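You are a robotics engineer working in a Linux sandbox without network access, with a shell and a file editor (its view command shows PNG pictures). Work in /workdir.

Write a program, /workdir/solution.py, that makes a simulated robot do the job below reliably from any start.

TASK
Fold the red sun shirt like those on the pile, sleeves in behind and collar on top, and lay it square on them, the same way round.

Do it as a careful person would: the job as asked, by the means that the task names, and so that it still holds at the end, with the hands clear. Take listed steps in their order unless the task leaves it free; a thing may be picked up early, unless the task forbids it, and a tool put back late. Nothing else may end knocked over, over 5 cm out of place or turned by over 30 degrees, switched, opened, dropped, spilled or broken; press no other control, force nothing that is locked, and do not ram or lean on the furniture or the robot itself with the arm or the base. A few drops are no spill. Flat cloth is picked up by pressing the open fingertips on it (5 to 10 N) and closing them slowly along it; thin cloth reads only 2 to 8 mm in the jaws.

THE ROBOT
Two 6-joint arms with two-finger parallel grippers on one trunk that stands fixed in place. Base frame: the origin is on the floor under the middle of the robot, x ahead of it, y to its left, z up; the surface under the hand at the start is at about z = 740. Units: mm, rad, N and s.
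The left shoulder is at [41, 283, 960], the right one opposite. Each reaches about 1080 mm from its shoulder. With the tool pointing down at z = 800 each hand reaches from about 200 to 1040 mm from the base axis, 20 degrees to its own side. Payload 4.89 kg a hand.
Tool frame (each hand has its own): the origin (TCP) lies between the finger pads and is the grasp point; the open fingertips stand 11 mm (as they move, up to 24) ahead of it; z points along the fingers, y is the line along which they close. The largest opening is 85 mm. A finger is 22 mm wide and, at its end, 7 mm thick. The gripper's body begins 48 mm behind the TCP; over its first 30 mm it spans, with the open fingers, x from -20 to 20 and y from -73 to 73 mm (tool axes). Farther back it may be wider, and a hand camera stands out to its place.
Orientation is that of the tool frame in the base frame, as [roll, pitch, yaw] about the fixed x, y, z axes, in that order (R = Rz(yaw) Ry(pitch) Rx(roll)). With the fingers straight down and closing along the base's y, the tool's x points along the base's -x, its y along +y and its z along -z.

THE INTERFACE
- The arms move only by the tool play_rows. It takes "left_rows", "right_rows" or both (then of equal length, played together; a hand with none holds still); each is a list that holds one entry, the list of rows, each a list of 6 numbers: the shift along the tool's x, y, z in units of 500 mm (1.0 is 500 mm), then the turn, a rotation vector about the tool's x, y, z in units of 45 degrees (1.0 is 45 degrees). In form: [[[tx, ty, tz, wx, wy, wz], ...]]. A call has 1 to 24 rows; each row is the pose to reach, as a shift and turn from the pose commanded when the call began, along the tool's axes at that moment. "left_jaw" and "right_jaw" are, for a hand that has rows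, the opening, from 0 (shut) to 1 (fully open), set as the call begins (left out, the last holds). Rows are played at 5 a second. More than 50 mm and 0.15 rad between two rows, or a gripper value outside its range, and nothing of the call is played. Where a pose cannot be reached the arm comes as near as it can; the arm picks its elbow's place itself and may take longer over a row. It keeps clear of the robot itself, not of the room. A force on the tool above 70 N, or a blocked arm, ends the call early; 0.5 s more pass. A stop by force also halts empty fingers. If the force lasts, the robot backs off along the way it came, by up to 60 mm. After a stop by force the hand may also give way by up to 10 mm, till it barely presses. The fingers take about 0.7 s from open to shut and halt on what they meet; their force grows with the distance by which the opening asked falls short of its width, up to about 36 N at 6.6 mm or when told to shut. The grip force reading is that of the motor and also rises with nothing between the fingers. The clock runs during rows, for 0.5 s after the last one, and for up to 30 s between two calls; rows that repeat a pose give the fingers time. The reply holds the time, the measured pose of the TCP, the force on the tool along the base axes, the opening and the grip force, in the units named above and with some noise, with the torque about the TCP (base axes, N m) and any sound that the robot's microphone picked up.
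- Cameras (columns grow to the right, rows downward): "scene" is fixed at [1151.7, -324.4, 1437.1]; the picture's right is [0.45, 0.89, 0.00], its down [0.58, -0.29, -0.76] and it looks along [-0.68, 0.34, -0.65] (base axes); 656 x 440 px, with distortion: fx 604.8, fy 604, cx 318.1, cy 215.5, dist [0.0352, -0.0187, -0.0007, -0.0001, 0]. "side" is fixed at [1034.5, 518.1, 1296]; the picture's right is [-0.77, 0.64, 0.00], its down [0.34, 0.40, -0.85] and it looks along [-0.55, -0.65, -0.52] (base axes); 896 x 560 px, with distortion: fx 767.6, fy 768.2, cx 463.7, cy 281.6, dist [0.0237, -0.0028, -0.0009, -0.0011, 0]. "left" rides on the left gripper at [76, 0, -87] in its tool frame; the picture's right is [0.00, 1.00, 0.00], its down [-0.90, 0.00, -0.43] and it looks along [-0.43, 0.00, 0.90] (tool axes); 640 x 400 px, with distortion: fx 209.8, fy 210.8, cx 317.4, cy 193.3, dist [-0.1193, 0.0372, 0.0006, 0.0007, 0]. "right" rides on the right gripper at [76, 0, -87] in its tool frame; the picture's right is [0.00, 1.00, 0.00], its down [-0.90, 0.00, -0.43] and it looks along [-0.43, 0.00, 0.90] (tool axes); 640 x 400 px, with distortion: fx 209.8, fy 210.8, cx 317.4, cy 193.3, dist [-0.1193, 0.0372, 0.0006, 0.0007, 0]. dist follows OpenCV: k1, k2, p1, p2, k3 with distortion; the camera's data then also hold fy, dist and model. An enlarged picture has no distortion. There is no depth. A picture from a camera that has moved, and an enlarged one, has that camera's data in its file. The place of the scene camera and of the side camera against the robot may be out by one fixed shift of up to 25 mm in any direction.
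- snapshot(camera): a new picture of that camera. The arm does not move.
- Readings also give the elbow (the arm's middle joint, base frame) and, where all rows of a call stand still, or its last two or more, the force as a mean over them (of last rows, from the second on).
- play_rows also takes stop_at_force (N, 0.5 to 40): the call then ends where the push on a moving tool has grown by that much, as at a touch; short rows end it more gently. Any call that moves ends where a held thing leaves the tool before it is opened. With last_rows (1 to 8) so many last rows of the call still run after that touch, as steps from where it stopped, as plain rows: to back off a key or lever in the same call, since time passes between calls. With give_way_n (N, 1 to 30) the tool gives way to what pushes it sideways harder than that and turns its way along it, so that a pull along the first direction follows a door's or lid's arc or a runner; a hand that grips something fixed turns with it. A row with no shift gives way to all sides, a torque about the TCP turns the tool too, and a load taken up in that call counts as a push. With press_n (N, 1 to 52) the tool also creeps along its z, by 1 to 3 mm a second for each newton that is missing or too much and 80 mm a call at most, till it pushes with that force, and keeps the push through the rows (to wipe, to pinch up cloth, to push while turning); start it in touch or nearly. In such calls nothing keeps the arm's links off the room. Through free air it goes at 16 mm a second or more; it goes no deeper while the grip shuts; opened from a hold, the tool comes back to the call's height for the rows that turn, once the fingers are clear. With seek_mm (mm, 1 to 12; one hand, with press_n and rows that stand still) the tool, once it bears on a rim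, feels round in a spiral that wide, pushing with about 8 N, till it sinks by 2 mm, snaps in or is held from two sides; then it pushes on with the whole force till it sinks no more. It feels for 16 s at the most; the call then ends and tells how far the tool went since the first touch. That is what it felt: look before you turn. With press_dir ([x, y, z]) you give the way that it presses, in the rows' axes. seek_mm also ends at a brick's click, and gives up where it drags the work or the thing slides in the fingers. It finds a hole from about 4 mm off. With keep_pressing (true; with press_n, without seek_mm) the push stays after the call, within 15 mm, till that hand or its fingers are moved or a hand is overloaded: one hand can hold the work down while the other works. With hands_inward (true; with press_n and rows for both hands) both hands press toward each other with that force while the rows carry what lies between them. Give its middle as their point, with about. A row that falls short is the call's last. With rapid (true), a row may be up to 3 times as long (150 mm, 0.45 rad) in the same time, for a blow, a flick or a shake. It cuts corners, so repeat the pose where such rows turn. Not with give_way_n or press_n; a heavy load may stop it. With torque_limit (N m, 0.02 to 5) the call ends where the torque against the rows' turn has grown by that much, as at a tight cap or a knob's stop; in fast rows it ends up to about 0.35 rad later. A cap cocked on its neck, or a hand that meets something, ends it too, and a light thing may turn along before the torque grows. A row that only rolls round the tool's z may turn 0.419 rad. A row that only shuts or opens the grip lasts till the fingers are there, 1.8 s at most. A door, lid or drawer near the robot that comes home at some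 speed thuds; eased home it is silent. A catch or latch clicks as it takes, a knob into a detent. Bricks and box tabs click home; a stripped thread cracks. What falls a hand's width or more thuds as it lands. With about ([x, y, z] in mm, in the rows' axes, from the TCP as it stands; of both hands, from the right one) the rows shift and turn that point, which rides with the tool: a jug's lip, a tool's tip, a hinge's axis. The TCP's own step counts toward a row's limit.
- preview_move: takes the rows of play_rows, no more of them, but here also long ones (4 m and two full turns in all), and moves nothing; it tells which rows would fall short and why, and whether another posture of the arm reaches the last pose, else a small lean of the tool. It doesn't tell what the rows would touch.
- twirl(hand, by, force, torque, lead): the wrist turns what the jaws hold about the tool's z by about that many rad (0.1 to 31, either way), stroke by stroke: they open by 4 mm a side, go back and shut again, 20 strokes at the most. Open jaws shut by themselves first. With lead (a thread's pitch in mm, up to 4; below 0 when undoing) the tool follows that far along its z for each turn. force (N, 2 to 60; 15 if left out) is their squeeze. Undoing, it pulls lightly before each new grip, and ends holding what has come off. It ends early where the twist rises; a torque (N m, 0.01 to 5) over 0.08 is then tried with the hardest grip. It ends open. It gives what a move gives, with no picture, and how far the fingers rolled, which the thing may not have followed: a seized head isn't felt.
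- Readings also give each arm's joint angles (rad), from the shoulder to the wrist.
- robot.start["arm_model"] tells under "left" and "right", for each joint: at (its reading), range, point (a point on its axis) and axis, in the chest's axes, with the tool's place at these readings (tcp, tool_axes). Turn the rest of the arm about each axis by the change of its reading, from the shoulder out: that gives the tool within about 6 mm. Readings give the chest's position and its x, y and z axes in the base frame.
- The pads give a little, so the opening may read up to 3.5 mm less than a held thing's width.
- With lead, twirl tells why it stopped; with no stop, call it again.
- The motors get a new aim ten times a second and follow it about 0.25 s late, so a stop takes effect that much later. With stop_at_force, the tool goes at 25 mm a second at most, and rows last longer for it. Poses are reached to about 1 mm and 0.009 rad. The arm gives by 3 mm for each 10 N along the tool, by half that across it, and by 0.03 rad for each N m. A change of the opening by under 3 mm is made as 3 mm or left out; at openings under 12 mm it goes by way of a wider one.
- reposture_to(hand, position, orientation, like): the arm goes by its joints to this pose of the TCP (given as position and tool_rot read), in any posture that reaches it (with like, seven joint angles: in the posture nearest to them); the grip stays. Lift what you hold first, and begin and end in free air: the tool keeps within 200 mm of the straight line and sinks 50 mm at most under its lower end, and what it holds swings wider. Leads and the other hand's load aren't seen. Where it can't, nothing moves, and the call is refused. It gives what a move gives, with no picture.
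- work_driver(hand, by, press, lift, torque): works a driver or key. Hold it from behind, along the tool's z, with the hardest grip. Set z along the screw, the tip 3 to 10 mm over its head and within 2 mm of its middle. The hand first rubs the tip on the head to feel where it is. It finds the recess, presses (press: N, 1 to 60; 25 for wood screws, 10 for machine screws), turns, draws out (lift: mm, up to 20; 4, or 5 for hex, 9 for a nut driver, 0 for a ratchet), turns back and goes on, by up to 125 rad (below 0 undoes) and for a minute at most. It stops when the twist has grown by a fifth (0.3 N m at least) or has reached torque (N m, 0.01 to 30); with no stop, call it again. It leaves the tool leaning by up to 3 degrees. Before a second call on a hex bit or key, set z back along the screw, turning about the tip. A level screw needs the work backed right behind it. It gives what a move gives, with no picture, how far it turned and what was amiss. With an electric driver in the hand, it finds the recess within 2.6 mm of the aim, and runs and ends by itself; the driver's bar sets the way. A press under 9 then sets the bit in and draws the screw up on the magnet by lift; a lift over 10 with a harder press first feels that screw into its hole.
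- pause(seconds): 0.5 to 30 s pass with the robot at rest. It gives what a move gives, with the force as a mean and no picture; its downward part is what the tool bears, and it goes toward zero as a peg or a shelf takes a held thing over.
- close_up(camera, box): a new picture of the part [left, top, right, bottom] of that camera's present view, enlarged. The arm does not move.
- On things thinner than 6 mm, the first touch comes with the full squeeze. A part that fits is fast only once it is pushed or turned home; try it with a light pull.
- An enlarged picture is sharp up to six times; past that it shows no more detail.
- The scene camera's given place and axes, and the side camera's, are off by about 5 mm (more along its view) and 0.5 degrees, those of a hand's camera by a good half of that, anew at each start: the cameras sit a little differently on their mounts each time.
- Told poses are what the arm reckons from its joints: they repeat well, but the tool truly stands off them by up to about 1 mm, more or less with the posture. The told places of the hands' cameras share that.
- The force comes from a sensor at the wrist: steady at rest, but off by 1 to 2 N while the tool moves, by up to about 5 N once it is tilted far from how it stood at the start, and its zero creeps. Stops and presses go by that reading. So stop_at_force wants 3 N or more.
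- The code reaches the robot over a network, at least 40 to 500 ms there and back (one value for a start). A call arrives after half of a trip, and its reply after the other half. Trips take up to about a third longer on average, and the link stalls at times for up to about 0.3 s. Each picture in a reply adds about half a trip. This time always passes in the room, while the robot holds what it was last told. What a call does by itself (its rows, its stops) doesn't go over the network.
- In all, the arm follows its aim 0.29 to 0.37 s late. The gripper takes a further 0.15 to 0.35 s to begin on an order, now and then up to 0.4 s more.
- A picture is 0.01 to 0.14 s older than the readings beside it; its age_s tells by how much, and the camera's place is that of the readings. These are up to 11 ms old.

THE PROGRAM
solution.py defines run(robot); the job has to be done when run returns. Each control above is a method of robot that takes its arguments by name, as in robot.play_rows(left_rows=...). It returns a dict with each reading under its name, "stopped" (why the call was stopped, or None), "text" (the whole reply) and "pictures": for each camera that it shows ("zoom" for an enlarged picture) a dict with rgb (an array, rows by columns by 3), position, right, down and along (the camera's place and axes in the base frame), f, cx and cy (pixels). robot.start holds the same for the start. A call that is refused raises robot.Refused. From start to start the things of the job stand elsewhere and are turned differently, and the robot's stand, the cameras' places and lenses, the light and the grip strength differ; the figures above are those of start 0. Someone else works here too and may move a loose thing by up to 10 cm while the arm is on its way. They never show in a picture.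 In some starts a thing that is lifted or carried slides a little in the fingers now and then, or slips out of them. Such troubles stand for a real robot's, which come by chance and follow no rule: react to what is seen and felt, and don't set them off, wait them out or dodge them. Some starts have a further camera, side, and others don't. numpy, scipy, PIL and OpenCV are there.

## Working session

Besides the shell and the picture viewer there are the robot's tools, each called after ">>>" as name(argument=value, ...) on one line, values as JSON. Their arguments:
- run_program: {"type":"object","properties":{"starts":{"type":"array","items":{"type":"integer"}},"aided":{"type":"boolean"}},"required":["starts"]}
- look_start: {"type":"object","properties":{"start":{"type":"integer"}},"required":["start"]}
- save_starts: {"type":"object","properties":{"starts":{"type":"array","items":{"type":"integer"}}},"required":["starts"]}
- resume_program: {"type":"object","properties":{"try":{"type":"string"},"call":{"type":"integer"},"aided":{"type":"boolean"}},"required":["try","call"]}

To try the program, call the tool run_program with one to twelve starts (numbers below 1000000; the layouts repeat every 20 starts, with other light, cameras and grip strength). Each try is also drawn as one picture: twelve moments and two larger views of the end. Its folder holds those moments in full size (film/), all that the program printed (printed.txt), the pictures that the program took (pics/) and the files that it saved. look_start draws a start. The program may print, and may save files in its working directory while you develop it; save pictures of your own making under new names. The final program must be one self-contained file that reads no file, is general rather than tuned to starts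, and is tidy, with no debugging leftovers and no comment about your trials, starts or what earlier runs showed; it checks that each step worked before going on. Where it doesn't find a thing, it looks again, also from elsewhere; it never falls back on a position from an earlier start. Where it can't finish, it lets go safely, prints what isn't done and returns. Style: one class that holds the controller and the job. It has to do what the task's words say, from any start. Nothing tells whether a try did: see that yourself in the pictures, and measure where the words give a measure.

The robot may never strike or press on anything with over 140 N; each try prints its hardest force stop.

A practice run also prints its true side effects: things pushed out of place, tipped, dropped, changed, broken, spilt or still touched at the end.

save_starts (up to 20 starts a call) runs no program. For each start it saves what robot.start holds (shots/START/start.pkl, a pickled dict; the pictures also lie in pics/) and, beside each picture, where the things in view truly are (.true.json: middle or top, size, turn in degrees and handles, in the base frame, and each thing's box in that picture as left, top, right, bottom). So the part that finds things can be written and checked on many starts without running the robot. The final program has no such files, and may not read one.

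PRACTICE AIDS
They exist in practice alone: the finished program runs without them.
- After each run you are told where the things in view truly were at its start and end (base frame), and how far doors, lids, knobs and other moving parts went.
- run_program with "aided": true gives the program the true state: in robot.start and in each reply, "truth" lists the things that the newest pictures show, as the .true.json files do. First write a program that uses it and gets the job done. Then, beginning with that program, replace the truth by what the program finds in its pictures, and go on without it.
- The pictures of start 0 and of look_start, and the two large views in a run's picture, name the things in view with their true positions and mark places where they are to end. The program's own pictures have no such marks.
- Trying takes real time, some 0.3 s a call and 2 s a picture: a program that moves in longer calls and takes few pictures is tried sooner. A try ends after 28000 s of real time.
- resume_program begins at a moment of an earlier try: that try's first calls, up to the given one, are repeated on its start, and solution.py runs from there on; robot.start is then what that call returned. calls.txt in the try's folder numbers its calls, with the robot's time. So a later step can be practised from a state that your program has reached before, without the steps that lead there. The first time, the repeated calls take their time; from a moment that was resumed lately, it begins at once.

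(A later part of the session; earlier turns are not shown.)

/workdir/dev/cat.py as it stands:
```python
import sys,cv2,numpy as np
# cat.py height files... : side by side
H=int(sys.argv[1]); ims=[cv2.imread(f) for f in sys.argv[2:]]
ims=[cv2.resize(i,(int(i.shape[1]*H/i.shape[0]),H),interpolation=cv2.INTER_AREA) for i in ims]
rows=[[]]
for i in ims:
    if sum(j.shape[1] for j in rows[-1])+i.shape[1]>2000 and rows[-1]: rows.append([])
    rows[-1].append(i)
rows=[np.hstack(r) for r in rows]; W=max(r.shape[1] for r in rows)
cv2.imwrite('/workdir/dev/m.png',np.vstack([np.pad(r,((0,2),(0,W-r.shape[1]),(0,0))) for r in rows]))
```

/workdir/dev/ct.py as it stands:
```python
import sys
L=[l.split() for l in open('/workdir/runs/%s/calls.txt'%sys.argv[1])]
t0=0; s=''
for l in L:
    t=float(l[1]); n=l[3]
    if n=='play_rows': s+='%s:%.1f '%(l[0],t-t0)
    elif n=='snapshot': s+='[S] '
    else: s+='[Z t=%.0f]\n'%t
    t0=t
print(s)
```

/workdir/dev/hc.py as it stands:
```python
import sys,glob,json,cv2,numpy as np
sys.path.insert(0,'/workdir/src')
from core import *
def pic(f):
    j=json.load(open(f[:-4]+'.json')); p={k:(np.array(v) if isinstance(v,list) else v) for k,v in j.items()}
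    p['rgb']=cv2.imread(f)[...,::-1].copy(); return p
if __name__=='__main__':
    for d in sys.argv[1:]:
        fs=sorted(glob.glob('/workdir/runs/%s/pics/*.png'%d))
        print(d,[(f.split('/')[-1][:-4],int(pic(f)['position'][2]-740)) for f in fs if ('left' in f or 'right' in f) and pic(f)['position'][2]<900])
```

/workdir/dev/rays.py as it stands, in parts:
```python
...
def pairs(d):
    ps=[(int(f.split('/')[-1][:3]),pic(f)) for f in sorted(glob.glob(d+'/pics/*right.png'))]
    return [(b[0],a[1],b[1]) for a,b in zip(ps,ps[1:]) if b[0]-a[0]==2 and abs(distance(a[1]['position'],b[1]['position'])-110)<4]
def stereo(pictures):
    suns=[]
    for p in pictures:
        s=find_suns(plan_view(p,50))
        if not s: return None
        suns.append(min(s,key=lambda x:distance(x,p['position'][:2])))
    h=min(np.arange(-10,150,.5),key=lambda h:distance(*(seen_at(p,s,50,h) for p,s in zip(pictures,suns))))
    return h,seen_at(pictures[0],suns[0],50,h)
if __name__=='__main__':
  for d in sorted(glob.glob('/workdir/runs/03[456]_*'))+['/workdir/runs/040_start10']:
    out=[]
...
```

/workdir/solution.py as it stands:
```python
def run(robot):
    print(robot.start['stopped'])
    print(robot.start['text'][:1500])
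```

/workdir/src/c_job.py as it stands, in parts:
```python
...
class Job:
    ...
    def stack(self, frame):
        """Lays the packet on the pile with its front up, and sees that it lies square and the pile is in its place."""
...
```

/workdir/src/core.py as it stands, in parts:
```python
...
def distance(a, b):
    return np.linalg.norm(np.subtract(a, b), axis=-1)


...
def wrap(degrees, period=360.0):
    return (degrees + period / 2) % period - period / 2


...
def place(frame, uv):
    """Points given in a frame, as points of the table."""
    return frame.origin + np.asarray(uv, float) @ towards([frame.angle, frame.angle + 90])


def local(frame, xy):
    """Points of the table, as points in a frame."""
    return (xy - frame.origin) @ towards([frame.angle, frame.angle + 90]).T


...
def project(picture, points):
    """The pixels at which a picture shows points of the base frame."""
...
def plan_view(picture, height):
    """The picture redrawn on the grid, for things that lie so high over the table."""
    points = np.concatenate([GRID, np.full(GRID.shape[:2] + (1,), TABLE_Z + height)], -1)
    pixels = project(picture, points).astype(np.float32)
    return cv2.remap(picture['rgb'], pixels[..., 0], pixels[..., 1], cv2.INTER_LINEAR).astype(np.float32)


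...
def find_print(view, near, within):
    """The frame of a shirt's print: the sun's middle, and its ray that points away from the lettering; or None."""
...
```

```bash
cd /workdir && cp final_045.py solution.py; for s in 400 404 409; do echo "== $s"; python3 dev/ct.py 045_start$s | cut -c1-420; done; python3 dev/cat.py 220 $(ls runs/045_start409/pics/*zoom.png | sort -V)
```

```text
== 400
1:2.4 [S] [S] 4:1.9 [S] 6:1.7 [S] 8:2.4 9:2.0 10:1.2 11:2.6 12:1.7 [S] [Z t=17]
15:3.3 16:1.2 17:2.7 18:6.0 19:5.7 20:3.0 21:1.8 22:1.2 23:2.8 [S] [Z t=46]
26:3.9 27:1.2 28:2.0 29:2.4 30:2.2 31:1.8 32:4.0 33:3.7 34:5.7 35:1.8 36:1.8 37:1.4 38:2.9 [S] [Z t=81]
41:2.9 42:1.2 43:2.8 44:1.6 45:5.7 46:3.0 47:1.8 48:1.3 49:2.8 [S] [Z t=104]
52:4.3 53:2.0 54:2.2 55:2.2 56:2.2 57:2.2 58:3.5 59:2.9 60:5.7 61:1.8 62:2.0 63:1.4 64:2.9 [S] [Z t=140]
67:3.4 68:1.2 69:2.8 70:6.0 71:5.7 72:3.0 73:1.8 74:1.2 75:2.8 [S] [Z t=169]
78:4.3 79:2.1 80:2.1 81:2.2 82:2.2 83:2.4 84:3.3 85:3.2 86:5.7 87:1.8 88:1.8 89:1.7 90:2.9 [S] [Z t=205]
93:3.5 94:1.2 95:2.2 96:2.8 97:2.1 98:6.0 99:3.7 100:3.2 101:2.0 102:5.7 103:2.4 104:1.8 105:1.2 106:2.8 [S] [Z t=246]
109:4.2 110:2.1 111:2.1 112:3.0 113:2.2 114:2.6 115:3.3 116:2.8 117:5.6 118:1.9 119:1.8 120:1.4 121:2.8 [S] [Z t=283]
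124:3.6 125:1.2 126:2.1 127:2.4 128:2.1 129:6.0 130:3.6 131:2.4 132:5.7 133:1.8 134:2.7 135:1.4 136:2.8 [S] [Z t=321]
139:4.1 140:2.1 141:2.2 142:6.0 143:2.1 144:2.0 145:4.3 146:2.0 147:5.9 148:5.5 149:2.7 150:1.2 151:4.5 [S] [Z t=366]
154:4.9 155:1.2 156:2.2 157:6.0 158:2.0 159:2.2 160:4.7 161:2.0 162:6.0 163:5.3 164:2.7 165:1.2 166:4.5 [S] [Z t=412]
169:4.4 170:1.4 171:1.9 172:6.0 173:2.1 174:6.0 175:4.7 176:2.9 177:5.7 178:2.1 179:2.2 180:1.5 181:2.8 [S] [Z t=456]
184:4.1 185:2.1 186:2.5 187:2.2 188:5.7 189:3.0 190:1.8 191:1.2 192:2.8 [S] [Z t=482]
195:3.4 196:1.2 197:2.2 198:6.0 199:2.2 200:6.0 201:3.7 202:3.5 203:5.9 204:1.8 205:1.8 206:1.4 207:3.0 [S] [Z t=524]
210:3.3 211:1.2 212:2.2 213:3.0 214:2.2 215:2.6 216:3.3 217:2.5 218:5.6 219:1.9 220:1.8 221:1.5 222:3.7 [S] [Z t=560]
225:4.3 226:1.2 227:2.1 228:2.2 229:2.1 230:6.0 231:3.4 232:1.8 233:6.1 234:5.6 235:1.8 236:1.3 237:4.4 [S] [Z t=602]
240:4.9 241:1.2 242:2.2 243:6.0 244:2.0 245:2.4 246:5.0 247:2.0 248:5.9 249:4.5 250:1.8 251:1.2 252:4.5 [S] [Z t=646]
255:5.0 256:2.1 257:2.0 258:2.8 259:2.1 260:6.0 261:4.8 262:2.6 263:5.7 264:1.8 265:1.8 266:1.4 267:3.0 [S] [Z t=688]
270:3.5 271:1.3 272:2.2 273:6.0 274:2.0 275:2.4 276:3.3 277:1.8 278:6.0 279:6.5 280:2.9 281:1.8 282:1.4 283:4.4 [S] [Z t=734]
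286:5.3 287:1.2 288:2.1 289:6.1 290:2.1 291:2.5 292:4.4 293:1.8 294:1.2 295:3.8 296:3.0 297:3.1 298:1.2 299:2.6 300:1.2 301:3.7 [S] [Z t=780]
304:5.4 305:1.2 306:2.0 307:3.1 308:2.1 309:6.0 310:4.3 311:1.8 312:1.2 313:4.0 [S] [Z t=812]
316:3.2 317:1.4 318:2.2 319:1.8 320:2.6 321:6.0 322:5.6 323:1.8 324:2.2 325:5.3 [S] 327:4.3 [S] 329:1.7 [S] 331:2.5 [S] 333:2.2 [S] 335:4.2 [S] 337:4.4 338:2.1 339:2.4 340:2.6 341:2.3 342:2.8 343:6.9 344:3.2 345:4.8 346:1.6 347:2.5 348:5.7 349:4.6 [S] 351:1.8 [S] 353:1.5 [S] 355:3.0 [S] 357:2.6 
== 404
1:2.0 [S] [S] 4:1.9 [S] 6:1.8 [S] 8:2.5 9:2.1 10:1.2 11:2.3 12:1.7 [S] [Z t=17]
15:3.7 16:1.3 17:2.6 18:2.3 19:5.7 20:3.0 21:1.7 22:1.2 23:2.9 [S] [Z t=42]
26:3.7 27:1.2 28:2.2 29:2.5 30:2.2 31:2.5 32:3.7 33:3.3 34:5.7 35:2.1 36:2.2 37:1.5 38:2.9 [S] [Z t=79]
41:3.5 42:1.4 43:2.1 44:6.1 45:2.1 46:6.1 47:3.8 48:2.8 49:5.7 50:1.8 51:1.7 52:1.5 53:2.9 [S] [Z t=121]
56:4.2 57:1.4 58:2.0 59:2.1 60:2.1 61:1.8 62:4.2 63:2.3 64:6.3 65:5.7 66:1.9 67:1.9 68:1.4 69:4.4 [S] [Z t=163]
72:4.6 73:1.2 74:2.3 75:2.4 76:2.2 77:6.1 78:3.7 79:1.8 80:1.3 81:3.8 82:3.1 83:3.1 84:1.2 85:2.7 86:1.3 87:3.7 [S] [Z t=208]
90:5.4 91:1.2 92:2.2 93:2.3 94:2.4 95:2.0 96:3.8 97:1.8 98:2.2 99:3.9 [S] [Z t=236]
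102:3.3 103:1.3 104:2.3 105:1.9 106:2.5 107:2.5 108:5.6 109:1.9 110:1.4 111:4.0 [S] 113:4.4 [S] 115:1.8 [S] 117:1.6 [S] 119:2.2 [S] 121:4.4 [S] 123:4.2 124:1.2 125:2.4 126:2.7 127:2.4 128:2.8 129:6.0 130:3.0 131:4.9 132:1.6 133:2.5 134:4.9 135:4.7 [S] 137:1.8 [S] 139:1.7 [S] 141:2.2 [S] 143:1.3 144:1.2 [S] 146:2.0 [S] 148:2.7 149:1.3 150:3.2 151:3.5 152:2.8 153:5.5 154:1.8 155:1.3 156:3.7 [S] 158:1.9 [S] 160:3.0 [S] 
163:4.3 164:1.5 165:1.7 166:2.2 167:2.1 168:6.1 169:3.4 170:3.9 171:5.7 172:3.4 173:1.9 174:1.4 175:2.9 [S] [Z t=406]
178:3.1 179:1.2 180:2.9 181:6.0 182:5.8 183:3.0 184:1.9 185:1.2 186:2.9 [S] [Z t=435]
189:3.5 190:1.3 191:2.1 192:2.3 193:2.2 194:6.1 195:3.8 196:2.9 197:5.9 198:1.9 199:2.7 200:1.5 201:3.7 [S] [Z t=475]
204:3.4 205:1.4 206:2.3 207:1.6 208:2.2 209:2.3 210:3.7 211:2.5 212:6.6 213:1.8 214:2.8 215:1.5 216:3.7 [S] [Z t=512]
219:4.3 220:2.2 221:2.2 222:2.3 223:2.1 224:2.3 225:3.3 226:2.1 227:6.0 228:5.7 229:1.8 230:1.9 231:2.2 232:4.5 [S] [Z t=555]
235:4.4 236:1.3 237:2.1 238:2.3 239:2.2 240:6.0 241:2.9 242:1.9 243:1.2 244:3.9 245:3.0 246:3.1 247:1.3 248:2.7 249:1.2 250:3.0 [S] [Z t=598]
253:4.5 254:1.2 255:2.1 256:6.1 257:2.2 258:2.3 259:4.1 260:1.8 261:1.3 262:3.9 [S] [Z t=628]
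265:3.3 266:1.2 267:2.4 268:1.8 269:2.6 270:3.4 271:5.6 272:1.9 273:1.6 274:4.6 [S] 276:5.1 [S] 278:2.7 [S] 280:1.6 [S] 282:3.3 [S] 284:5.3 [S] 286:5.4 287:1.2 288:2.4 289:2.1 290:2.4 291:3.0 292:5.9 293:3.0 294:4.9 295:1.7 296:3.3 297:5.0 298:4.4 [S] 300:1.7 [S] 302:1.6 [S] 304:3.1 [S] 306:2.5 
== 409
1:2.6 [S] [S] 4:2.1 [S] 6:1.9 [S] 8:2.6 9:2.1 10:1.3 11:2.3 12:1.8 [S] [Z t=19]
15:4.0 16:1.3 17:2.8 18:2.3 19:5.8 20:3.2 21:2.0 22:1.3 23:3.0 [S] [Z t=46]
26:4.8 27:2.1 28:2.4 29:6.2 30:2.3 31:2.5 32:3.9 33:3.8 34:5.8 35:1.9 36:2.0 37:1.5 38:2.9 [S] [Z t=89]
41:4.2 42:1.3 43:2.2 44:6.2 45:2.3 46:2.3 47:3.8 48:3.5 49:5.8 50:2.1 51:2.0 52:1.7 53:3.9 [S] [Z t=132]
56:4.5 57:2.1 58:2.4 59:6.1 60:2.4 61:2.3 62:3.5 63:2.1 64:7.0 65:5.7 66:2.3 67:1.9 68:1.4 69:4.6 [S] [Z t=181]
72:4.6 73:2.2 74:2.3 75:2.1 76:2.4 77:2.4 78:3.8 79:1.9 80:1.4 81:3.9 82:3.3 83:3.2 84:1.4 85:2.8 86:1.3 87:3.1 [S] [Z t=224]
90:1.7 [S] [Z t=227]
93:3.3 94:1.3 95:2.8 96:6.2 97:6.7 98:3.2 99:2.8 100:1.3 101:3.0 [S] [Z t=258]
104:4.3 105:2.2 106:2.2 107:6.1 108:2.4 109:2.4 110:3.4 111:2.9 112:5.9 113:2.0 114:1.9 115:1.7 116:3.1 [S] [Z t=300]
119:3.2 120:1.3 121:3.0 122:2.3 123:6.6 124:3.3 125:2.8 126:1.4 127:2.9 [S] [Z t=328]
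130:4.3 131:2.3 132:2.2 133:6.1 134:2.3 135:2.2 136:3.5 137:3.2 138:5.8 139:2.0 140:1.9 141:1.5 142:3.8 [S] [Z t=370]
145:5.0 146:2.2 147:2.2 148:6.1 149:2.3 150:2.5 151:4.1 152:2.7 153:5.7 154:1.8 155:1.9 156:1.6 157:2.9 [S] [Z t=412]
160:3.5 161:1.3 162:2.2 163:3.0 164:2.3 165:2.3 166:4.3 167:2.1 168:6.3 169:5.8 170:2.3 171:2.0 172:1.3 173:4.7 [S] [Z t=456]
176:5.1 177:1.6 178:2.3 179:2.5 180:2.2 181:6.1 182:4.8 183:2.1 184:6.1 185:4.6 186:1.7 187:2.3 188:4.5 [S] [Z t=503]
191:5.1 192:2.2 193:2.0 194:2.8 195:2.3 196:2.3 197:3.8 198:2.6 199:4.6 200:1.8 201:1.5 202:3.7 [S] [Z t=539]
205:3.1 206:2.2 207:2.3 208:3.4 209:2.4 210:2.3 211:4.2 212:5.7 213:5.7 214:1.8 215:2.7 216:1.7 217:3.2 [S] [Z t=580]
220:3.5 221:1.4 222:3.0 223:6.1 224:5.9 225:3.2 226:1.9 227:1.3 228:3.0 [S] [Z t=611]
231:3.5 232:1.5 233:2.2 234:2.4 235:2.2 236:2.2 237:3.6 238:2.9 239:5.9 240:1.9 241:2.0 242:1.5 243:3.2 [S] [Z t=647]
246:4.6 247:2.2 248:2.3 249:6.1 250:2.3 251:2.5 252:4.6 253:2.0 254:6.0 255:6.6 256:3.0 257:2.8 258:1.4 259:4.7 [S] [Z t=699]
262:4.6 263:1.3 264:2.3 265:6.1 266:2.4 267:6.2 268:3.8 269:1.9 270:1.5 271:4.0 272:3.1 273:3.2 274:1.4 275:2.8 276:1.3 277:3.1 [S] [Z t=749]
280:5.4 281:1.5 282:2.2 283:6.1 284:2.4 285:6.1 286:5.2 287:2.0 288:1.3 289:4.0 [S] [Z t=786]
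292:4.3 293:1.5 294:2.4 295:2.2 296:2.8 297:3.1 298:5.9 299:1.9 300:1.6 301:5.4 [S] 303:5.1 [S] 305:1.9 [S] 307:1.7 [S] 309:2.3 [S] 311:5.0 [S] 313:5.0 314:2.1 315:2.5 316:2.9 317:2.4 318:2.7 319:5.9 320:3.6 321:5.8 322:1.8 323:2.5 324:4.6 325:4.7 [S] 327:1.9 [S] 329:1.7 330:1.7 [S] 332:2.0 [S] 334:2.8 335:1.5 336:3.5 337:3.1 338:3.0 339:5.3 340:1.7 341:1.4 342:4.2 [S] 344:2.7 [S] 346:4.0 [S] [Z t=926]
349:4.6 350:1.5 351:2.0 352:2.3 353:2.1 354:2.3 355:3.6 356:3.4 357:5.8 358:1.4 359:1.7 360:2.3 361:4.0 [S] [Z t=965]
364:3.9 365:1.4 366:3.1 367:2.5 368:5.9 369:3.1 370:2.0 371:1.3 372:4.0 [S] [Z t=993]
375:4.4 376:1.5 377:2.3 378:2.8 379:2.4 380:2.3 381:4.5 382:3.1 383:5.8 384:1.9 385:1.8 386:1.5 387:4.2 [S] [Z t=1032]
390:4.3 391:1.5 392:2.3 393:3.0 394:2.3 395:6.1 396:3.6 397:2.5 398:5.8 399:2.0 400:2.0 401:1.5 402:3.8 [S] [Z t=1074]
405:4.7 406:2.2 407:2.3 408:6.2 409:2.2 410:2.1 411:4.0 412:2.2 413:6.1 414:5.7 415:2.1 416:2.7 417:1.5 418:4.7 [S] [Z t=1124]
421:5.7 422:2.2 423:2.1 424:2.6 425:2.2 426:2.4 427:5.1 428:2.8 429:6.0 430:1.8 431:2.0 432:1.5 433:2.9 [S] [Z t=1164]
436:4.1 437:1.3 438:2.4 439:6.1 440:2.2 441:2.3 442:3.8 443:2.0 444:6.3 445:5.9 446:3.0 447:2.0 448:2.1 449:4.6 [S] [Z t=1213]
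452:4.8 453:1.5 454:2.3 455:2.4 456:2.3 457:2.2 458:2.5 459:2.0 460:1.3 461:3.9 462:3.2 463:3.2 464:1.3 465:2.8 466:1.3 467:3.9 [S] [Z t=1255]
470:5.6 471:2.1 472:2.1 473:6.2 474:2.4 475:6.1 476:5.2 477:1.9 478:1.6 479:4.0 [S] [Z t=1294]
482:3.5 483:1.4 484:2.4 485:2.0 486:2.8 487:2.5 488:5.7 489:2.0 490:1.5 491:4.0 [S] 493:5.0 [S] 495:1.9 [S] 497:1.8 [S] 499:2.4 [S] 501:4.8 [S] 503:4.0 504:1.5 505:2.5 506:2.3 507:2.4 508:2.2 509:6.1 510:3.7 511:5.2 512:1.9 513:2.5 514:4.6 515:5.6 [S] 517:2.0 [S] 519:1.6 520:2.6 [S] 522:2.9 [S] 524:3.1 525:1.3 526:3.4 527:2.9 528:3.0 529:6.0 530:2.0 531:2.1 532:3.3 [S] 534:2.0 [S] 536:3.8 [S] [Z t=1429]
539:4.7 540:1.4 541:2.1 542:2.5 543:2.1 544:2.2 545:3.6 546:2.8 547:6.7 548:1.4 549:1.9 550:1.7 551:3.8 [S] [Z t=1467]
554:4.3 555:1.6 556:2.4 557:2.3 558:2.8 559:1.1 560:2.2 561:3.0 562:2.3 563:2.5 564:2.8 565:1.1 566:2.2 567:2.4 568:4.2 569:2.5 570:6.1 571:6.8 572:1.9 573:2.7 574:1.6 575:4.6 [S] [Z t=1531]
578:5.5 579:1.3 580:2.2 581:6.1 582:2.2 583:2.3 584:4.5 585:5.2 586:6.0 587:1.8 588:1.9 589:1.5 590:3.9 [S] [Z t=1577]
593:4.9 594:1.5 595:2.4 596:2.5 597:2.3 598:2.3 599:3.9 600:1.9 601:6.3 602:5.9 603:3.2 604:1.9 605:2.2 606:4.6 [S] [Z t=1623]
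609:5.4 610:1.6 611:2.2 612:2.4 613:2.3 614:2.1 615:4.6 616:1.9 617:1.5 618:3.9 619:3.2 620:3.2 621:1.4 622:2.7 623:1.3 624:3.1 [S] [Z t=1667]
627:5.5 628:2.1 629:2.2 630:3.0 631:2.3 632:2.4 633:4.4 634:1.9 635:1.3 636:4.0 [S] [Z t=1698]
639:3.6 640:1.5 641:2.4 642:1.9 643:2.7 644:2.0 645:5.7 646:2.2 647:1.4 648:4.6 [S] 650:4.9 [S] 652:1.9 [S] 654:1.8 [S] 656:2.3 [S] 658:4.9 [S] 660:4.5 661:1.4 662:2.6 663:2.1 664:2.5 665:2.1 666:6.2 667:3.4 668:5.8 669:1.7 670:2.6 671:5.4 672:4.7 [S] 674:1.9 [S] 676:1.9 [S] 678:3.1 [S] 680:2.0 
```

View /workdir/dev/m.png

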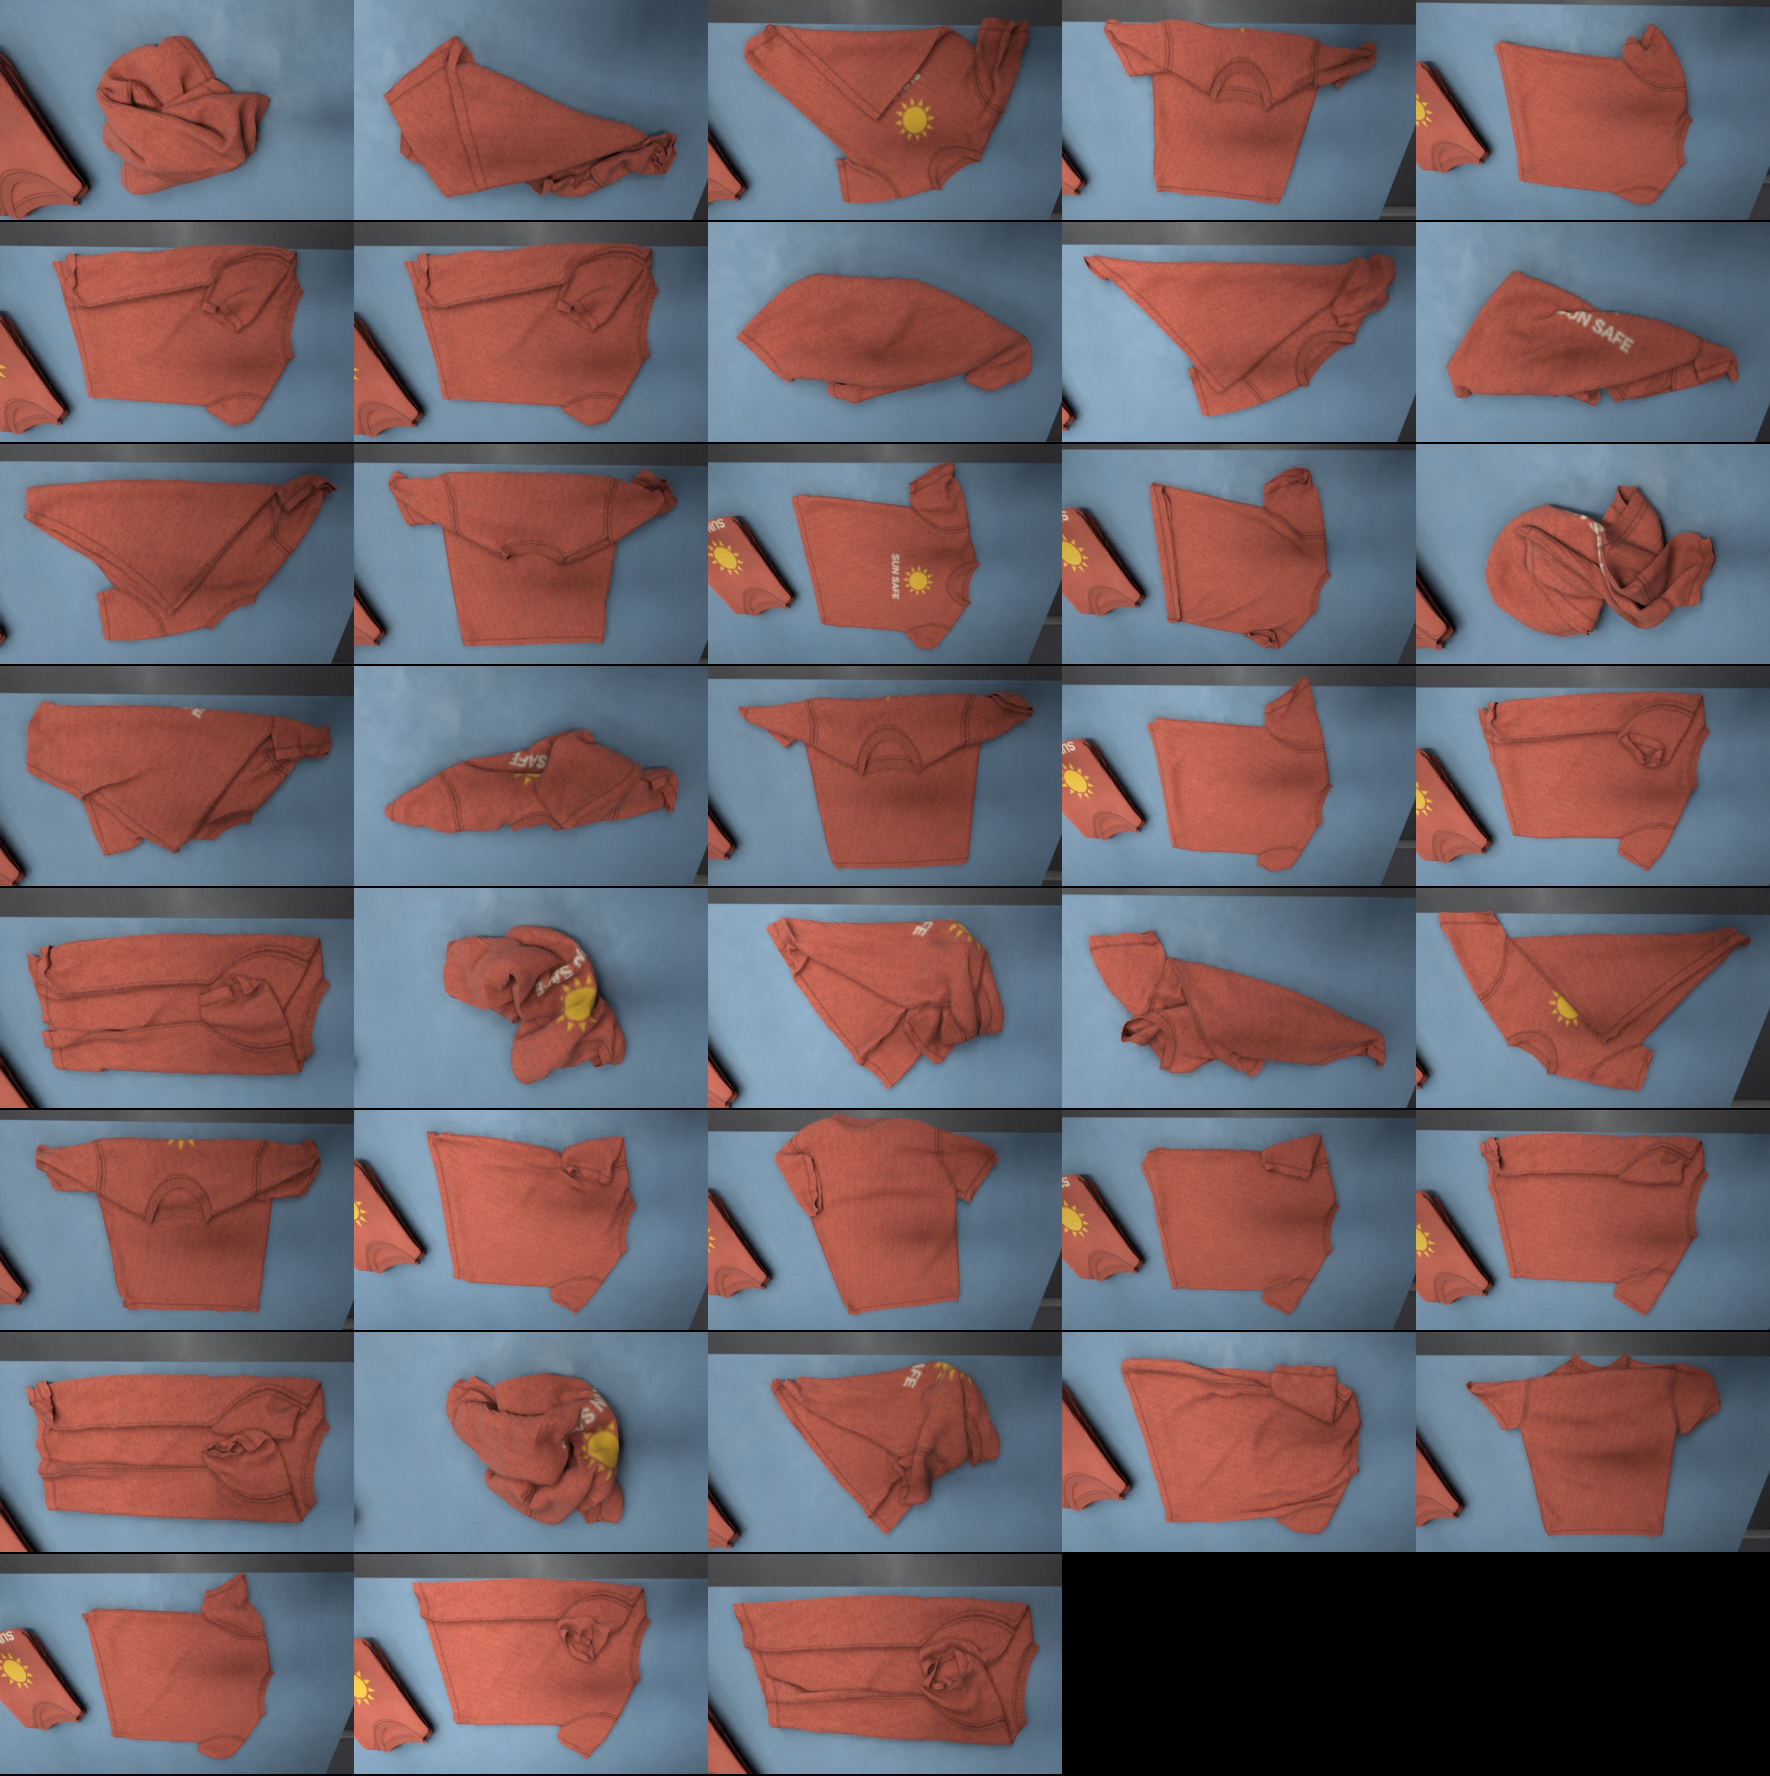

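```bash
cd /workdir/dev && cat > rej.py <<'E'
from rays import *
out=[]
for d in sys.argv[1:]:
    D='/workdir/runs/'+d
    base=None
    for n,a,b in pairs(D):
        r=stereo([a,b])
        if not r: print(d,n,'none'); continue
        h,s=r
        v=(plan_view(a,h)+plan_view(b,h))/2
        fr=find_print(v,s,130)
        if fr is None: print(d,n,'no print',h); continue
        if h<48 or base is None: base=fr; print(d,n,'pile',h,fr.origin.round(),round(fr.angle,1)); continue
        print(d,n,'top',h,'offset',local(base,fr.origin).round(),round(wrap(fr.angle-base.angle,30),1))
        uu,vv=np.meshgrid(np.arange(205,-125,-.8),np.arange(145,-145,-.8),indexing='ij')
        xy=place(base,np.stack([uu,vv],-1)); ims=[]
        for p in (b,a):
            q=project(p,np.concatenate([xy,np.full(xy.shape[:2]+(1,),740+h-5)],-1)).astype('f4')
            ims.append(cv2.remap(p['rgb'],q[...,0],q[...,1],cv2.INTER_CUBIC)[...,::-1])
        im=np.ascontiguousarray(np.where((vv>0)[...,None],ims[0],ims[1]))
        q=lambda u,v:(int((145-v)/.8),int((205-u)/.8))
        cv2.rectangle(im,q(156,94.5),q(156-229,-94.5),(0,255,0),1)
        cv2.putText(im,d[-3:]+' %d'%n,(5,18),0,.6,(255,255,255),2); out.append(im)
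while len(out)%5: out.append(out[0]*0)
cv2.imwrite('/workdir/dev/m.png',np.vstack([np.hstack(out[i:i+5]) for i in range(0,len(out),5)]))
E
python3 rej.py 045_start404 045_start409
```

```text
045_start404 5 pile 34.5 [ 776. -370.] 18.9
045_start404 171 top 69.0 offset [-0.  2.] -0.3
045_start404 180 top 68.0 offset [-0.  2.] -0.3
045_start404 194 pile 32.0 [ 777. -370.] 18.9
045_start404 325 pile 33.0 [ 777. -370.] 18.9
045_start409 8 pile 28.5 [ 807. -264.] 15.6
045_start409 356 pile 30.0 [ 807. -263.] 15.6
045_start409 380 top 65.0 offset [22. 14.] 6.0
045_start409 385 top 64.0 offset [23. 14.] 6.1
045_start409 555 pile 28.5 [ 808. -264.] 15.6
045_start409 578 top 61.5 offset [20. 10.] -1.4
045_start409 583 top 62.5 offset [20. 10.] -1.4
045_start409 596 pile 26.5 [ 807. -263.] 15.6
045_start409 718 pile 29.5 [ 807. -264.] 15.6
045_start409 740 top 63.5 offset [8. 6.] -1.6
```

View /workdir/dev/m.png

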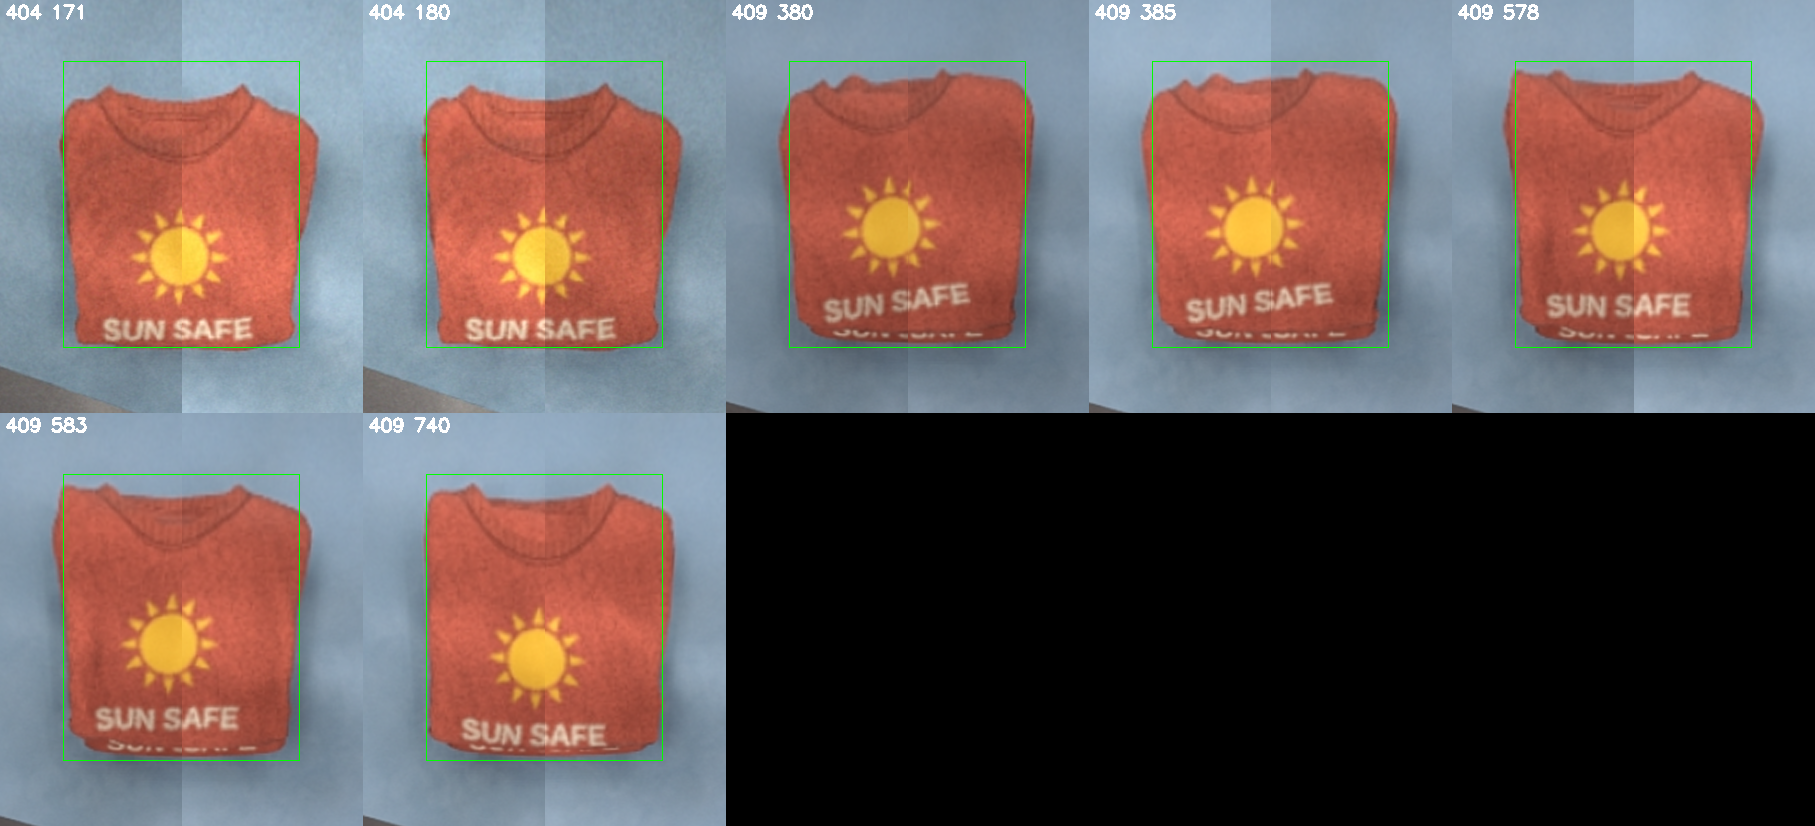

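```bash
cd /workdir/dev && cat > offs.py <<'E'
from rays import *
T={400:(95.2,-9.8),401:(80.6,-18),403:(90.5,-16.2),404:(90.4,-8.8),407:(99.7,1.6),408:(84.2,-16.5),409:(103.2,-2),412:(99.3,-6.3),415:(84.4,-18.2),416:(85.4,-14.5),417:(108.1,.6),419:(91.2,-8.1)}
for st,(neck,mid) in T.items():
    D='/workdir/runs/045_start%d'%st
    ps=[(int(f.split('/')[-1][:3]),pic(f)) for f in sorted(glob.glob(D+'/pics/*right.png'))]
    prs=[(b[0],a[1],b[1]) for a,b in zip(ps,ps[1:]) if b[0]-a[0] in (2,3) and abs(distance(a[1]['position'],b[1]['position'])-110)<6]
    base=None; res=None; first=True
    for n,a,b in prs:
        r=stereo([a,b])
        if not r: continue
        h,s=r; fr=find_print((plan_view(a,h)+plan_view(b,h))/2,s,130)
        if fr is None: continue
        if h<48: base=fr; h0=h; first=True
        elif first: res=(local(base,fr.origin).round(),round(wrap(fr.angle-base.angle,30),1),h-h0); first=False
    print(st,'sun',res,'neck-101.5 %.0f'%(neck-101.5),'mid',mid)
E
python3 offs.py; grep -h "^offset\|^packet\|^overhang" ../runs/044_*/log.txt | head -80
```

```text
400 sun (array([1., 4.]), np.float64(-2.3), np.float64(33.5)) neck-101.5 -6 mid -9.8
401 sun (array([-11.,   3.]), np.float64(-1.4), np.float64(41.0)) neck-101.5 -21 mid -18
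403 sun (array([-3., -4.]), np.float64(-4.7), np.float64(43.0)) neck-101.5 -11 mid -16.2
404 sun (array([6., 7.]), np.float64(-0.6), np.float64(32.5)) neck-101.5 -11 mid -8.8
407 sun (array([ 10., -12.]), np.float64(-4.8), np.float64(37.5)) neck-101.5 -2 mid 1.6
408 sun (array([ 3., -1.]), np.float64(-0.6), np.float64(43.5)) neck-101.5 -17 mid -16.5
409 sun (array([8., 6.]), np.float64(-1.6), np.float64(34.0)) neck-101.5 2 mid -2
412 sun (array([10., -4.]), np.float64(-2.8), np.float64(35.0)) neck-101.5 -2 mid -6.3
415 sun (array([-10.,  -8.]), np.float64(-1.8), np.float64(40.5)) neck-101.5 -17 mid -18.2
416 sun (array([-12.,   8.]), np.float64(-3.7), np.float64(44.0)) neck-101.5 -16 mid -14.5
417 sun (array([ 14., -13.]), np.float64(-2.1), np.float64(43.5)) neck-101.5 7 mid 0.6
419 sun (array([-75.,  11.]), np.float64(-0.7), np.float64(37.0)) neck-101.5 -10 mid -8.1
packet 232 181 [749. 136.] 89.3 0.92
overhang [[-5.0, -0.0, -18.0], [9.0, -0.0, -19.0]]
packet 232 181 [749. 136.] 89.5 0.92
offset [1. 9.] 2.6
overhang [[5.0, -0.0, -6.0], [9.0, -0.0, 5.0]]
packet 235 189 [744. 140.] 92.9 0.91
overhang [[-4.0, -0.0, -19.0], [9.0, -0.0, -19.0]]
packet 235 190 [744. 140.] 92.8 0.9
offset [ 4. -0.] -3.3
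overhang [[-3.0, 0.0, -4.0], [9.0, -0.0, -4.0]]
overhang [[-2.0, 10.0, -3.0], [8.0, 9.0, -3.0]]
packet 226 190 [740. 130.] 88.1 0.92
overhang [[-4.0, 0.0, -20.0], [8.0, 0.0, -21.0]]
packet 227 190 [740. 131.] 88.0 0.91
offset [ 3. -6.] -3.0
overhang [[-1.0, 0.0, -10.0], [8.0, -0.0, -9.0]]
overhang [[-1.0, 2.0, -11.0], [8.0, 2.0, -8.0]]
packet 233 198 [745. 131.] 93.0 0.91
overhang [[-4.0, -0.0, -18.0], [8.0, -0.0, -19.0]]
packet 233 198 [745. 131.] 93.2 0.91
offset [ 6. -5.] -0.9
overhang [[-0.0, -0.0, 0.0], [8.0, 0.0, -7.0]]
overhang [[-0.0, 1.0, 1.0], [9.0, 1.0, -6.0]]
packet 241 195 [743. 145.] 89.5 0.84
overhang [[-4.0, 0.0, -19.0], [9.0, -0.0, -20.0]]
packet 243 194 [743. 145.] 89.4 0.84
offset [  5. -12.] -4.0
overhang [[-1.0, -0.0, -10.0], [9.0, -0.0, -8.0]]
overhang [[-1.0, 2.0, -9.0], [9.0, 1.0, -7.0]]
packet 228 183 [731. 138.] 88.1 0.92
overhang [[-5.0, -0.0, -20.0], [9.0, -0.0, -20.0]]
packet 229 183 [730. 138.] 88.0 0.92
offset [5. 2.] -3.0
overhang [[-3.0, -0.0, -6.0], [9.0, -0.0, -9.0]]
overhang [[-3.0, 7.0, -5.0], [7.0, 6.0, -9.0]]
packet 234 187 [745. 127.] 91.3 0.92
overhang [[-4.0, 1.0, -21.0], [9.0, 0.0, -22.0]]
packet 235 187 [745. 127.] 91.2 0.92
offset [9. 5.] 1.9
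overhang [[-2.0, 0.0, -0.0], [9.0, 0.0, -7.0]]
packet 238 193 [741. 134.] 88.5 0.88
overhang [[-5.0, -0.0, -17.0], [9.0, -0.0, -19.0]]
packet 237 193 [741. 135.] 88.3 0.88
offset [-3. -4.] -2.7
overhang [[-5.0, -0.0, -8.0], [9.0, 1.0, -3.0]]
overhang [[-4.0, 1.0, -6.0], [10.0, 1.0, -3.0]]
packet 238 174 [747. 168.] 91.8 0.92
overhang [[-4.0, 0.0, -19.0], [9.0, 1.0, -21.0]]
packet 238 175 [747. 167.] 91.8 0.91
offset [-9. -1.] 1.2
overhang [[-4.0, 4.0, -15.0], [8.0, 6.0, -15.0]]
packet 241 186 [746. 144.] 86.9 0.89
overhang [[-5.0, -0.0, -17.0], [9.0, -0.0, -18.0]]
packet 241 187 [746. 145.] 86.7 0.88
offset [1. 1.] -1.7
overhang [[-0.0, -0.0, -1.0], [9.0, -0.0, -7.0]]
packet 234 187 [751. 130.] 89.4 0.89
overhang [[-4.0, 1.0, -18.0], [9.0, -0.0, -18.0]]
packet 235 187 [751. 131.] 89.2 0.89
offset [14. -2.] -2.1
overhang [[-3.0, 1.0, 2.0], [8.0, -0.0, 8.0]]
overhang [[-3.0, 8.0, 2.0], [7.0, 6.0, 8.0]]
packet 225 184 [739. 144.] 88.8 0.92
overhang [[-5.0, -0.0, -19.0], [10.0, 0.0, -21.0]]
packet 227 185 [738. 144.] 88.5 0.91
offset [18.  6.] -2.3
packet 229 187 [755. 154.] 89.5 0.91
overhang [[-5.0, 3.0, -18.0], [10.0, 4.0, -20.0]]
packet 229 187 [755. 154.] 89.4 0.91
offset [4. 7.] -0.4
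overhang [[-2.0, 3.0, -12.0], [10.0, 4.0, -8.0]]
overhang [[-2.0, 12.0, -12.0], [7.0, 11.0, -9.0]]
```

```bash
cd /workdir/dev && cat > ends.py <<'E'
import sys,glob,cv2,numpy as np
out=[]
for d in sorted(glob.glob('/workdir/runs/%s_start*'%sys.argv[1])):
    f=sorted(glob.glob(d+'/film/*.png'))[-1]; im=cv2.imread(f)
    b,g,r=[im[...,k].astype(float) for k in range(3)]
    m=((r-g>0.3*r+10)&(r-b>0.3*r+10)&(g-b<.5*(r-g))).astype('u1')
    n,l,s,c=cv2.connectedComponentsWithStats(m); k=1+np.argmax(s[1:,4]); x,y,w,h=s[k,:4]
    W=max(w,h*4/3)*1.25; cx,cy=x+w/2,y+h/2; z=480/W
    o=cv2.warpAffine(im,np.array([[z,0,240-z*cx],[0,z,180-z*cy]]),(480,360),flags=cv2.INTER_CUBIC)
    cv2.putText(o,d[-3:],(5,18),0,.6,(255,255,255),2); out.append(o)
while len(out)%4: out.append(out[0]*0)
cv2.imwrite('/workdir/dev/m.png',np.vstack([np.hstack(out[i:i+4]) for i in range(0,len(out),4)]))
E
python3 ends.py 045
```

```text
Traceback (most recent call last):
  File "/workdir/dev/ends.py", line 7, in <module>
    n,l,s,c=cv2.connectedComponentsWithStats(m); k=1+np.argmax(s[1:,4]); x,y,w,h=s[k,:4]
                                                     ~~~~~~~~~^^^^^^^^^
ValueError: attempt to get argmax of an empty sequence
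```

View /workdir/dev/m.png

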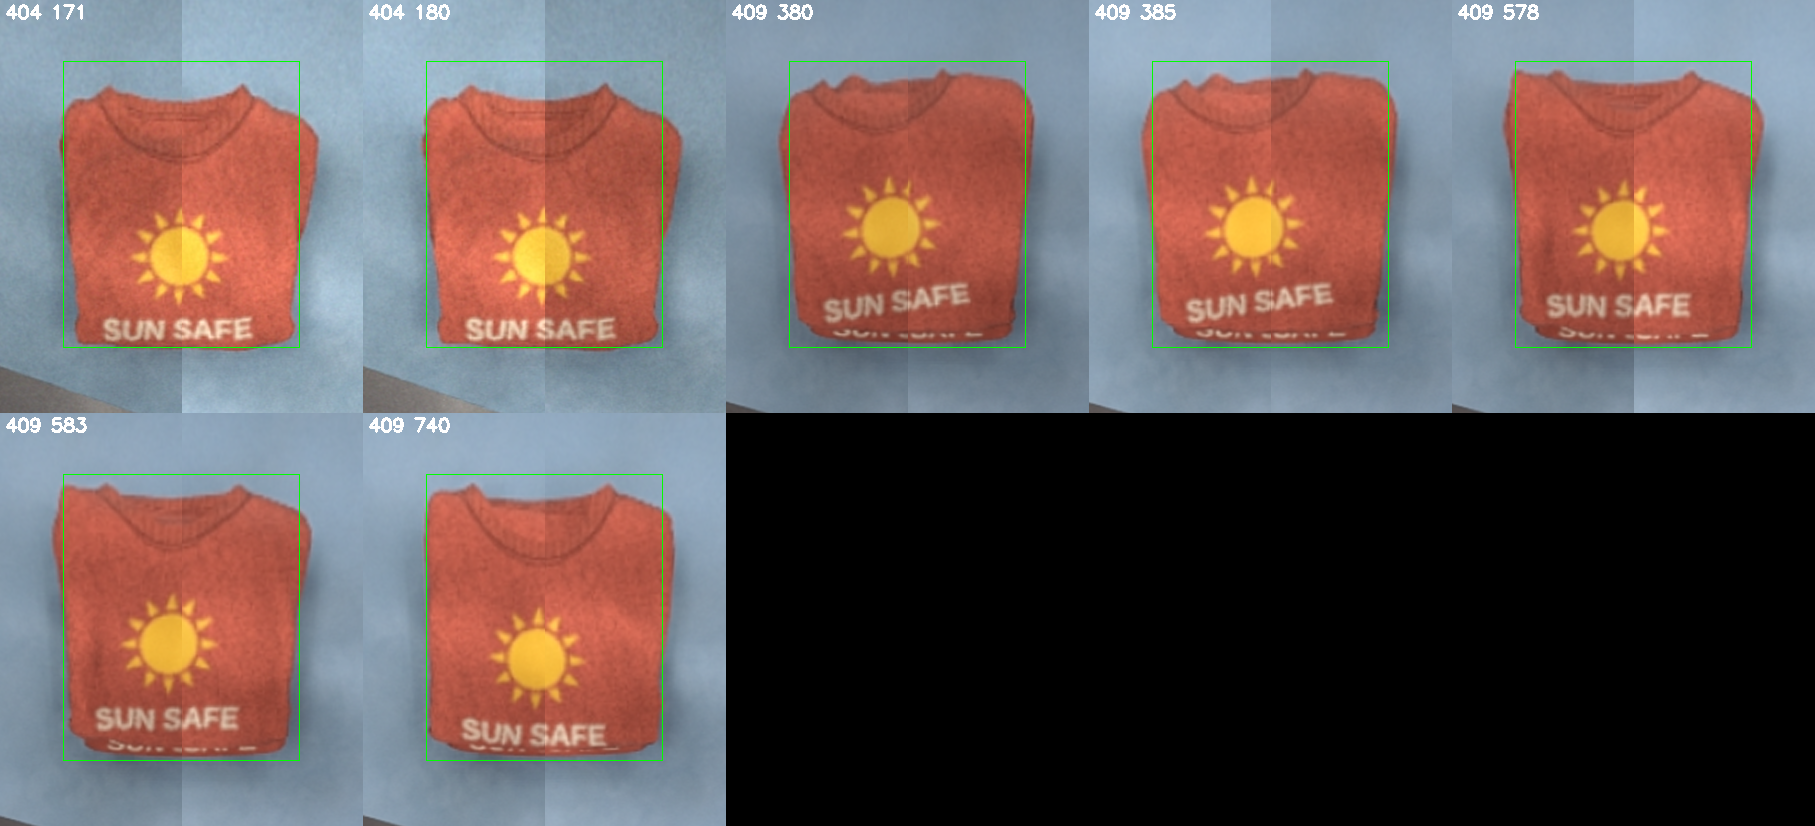

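```bash
cd /workdir/dev && cat > ends.py <<'E'
import sys,glob,cv2,numpy as np
out=[]
for d in sorted(glob.glob('/workdir/runs/%s_start*'%sys.argv[1])):
    for im in (cv2.imread(sorted(glob.glob(d+'/film/*.png'))[-1]), cv2.imread(d+'/film.png')[600:,:640]):
        b,g,r=[im[...,k].astype(float) for k in range(3)]
        m=((r-g>0.3*r+10)&(r-b>0.3*r+10)&(g-b<.5*(r-g))).astype('u1')
        m=cv2.morphologyEx(m,cv2.MORPH_CLOSE,np.ones((13,13)))
        n,l,s,c=cv2.connectedComponentsWithStats(m)
        if n>1 and s[1:,4].max()>1500: break
    if n<2: out.append(cv2.resize(im,(480,360))); continue
    k=1+np.argmax(s[1:,4]); x,y,w,h=s[k,:4]
    W=max(w,h*4/3)*1.25; cx,cy=x+w/2,y+h/2; z=480/W
    o=cv2.warpAffine(im,np.array([[z,0,240-z*cx],[0,z,180-z*cy]]),(480,360),flags=cv2.INTER_CUBIC)
    cv2.putText(o,d[-3:],(5,18),0,.6,(255,255,255),2); out.append(o)
while len(out)%4: out.append(out[0]*0)
cv2.imwrite('/workdir/dev/m.png',np.vstack([np.hstack(out[i:i+4]) for i in range(0,len(out),4)]))
E
python3 ends.py 045
```

```text
(no output)
```

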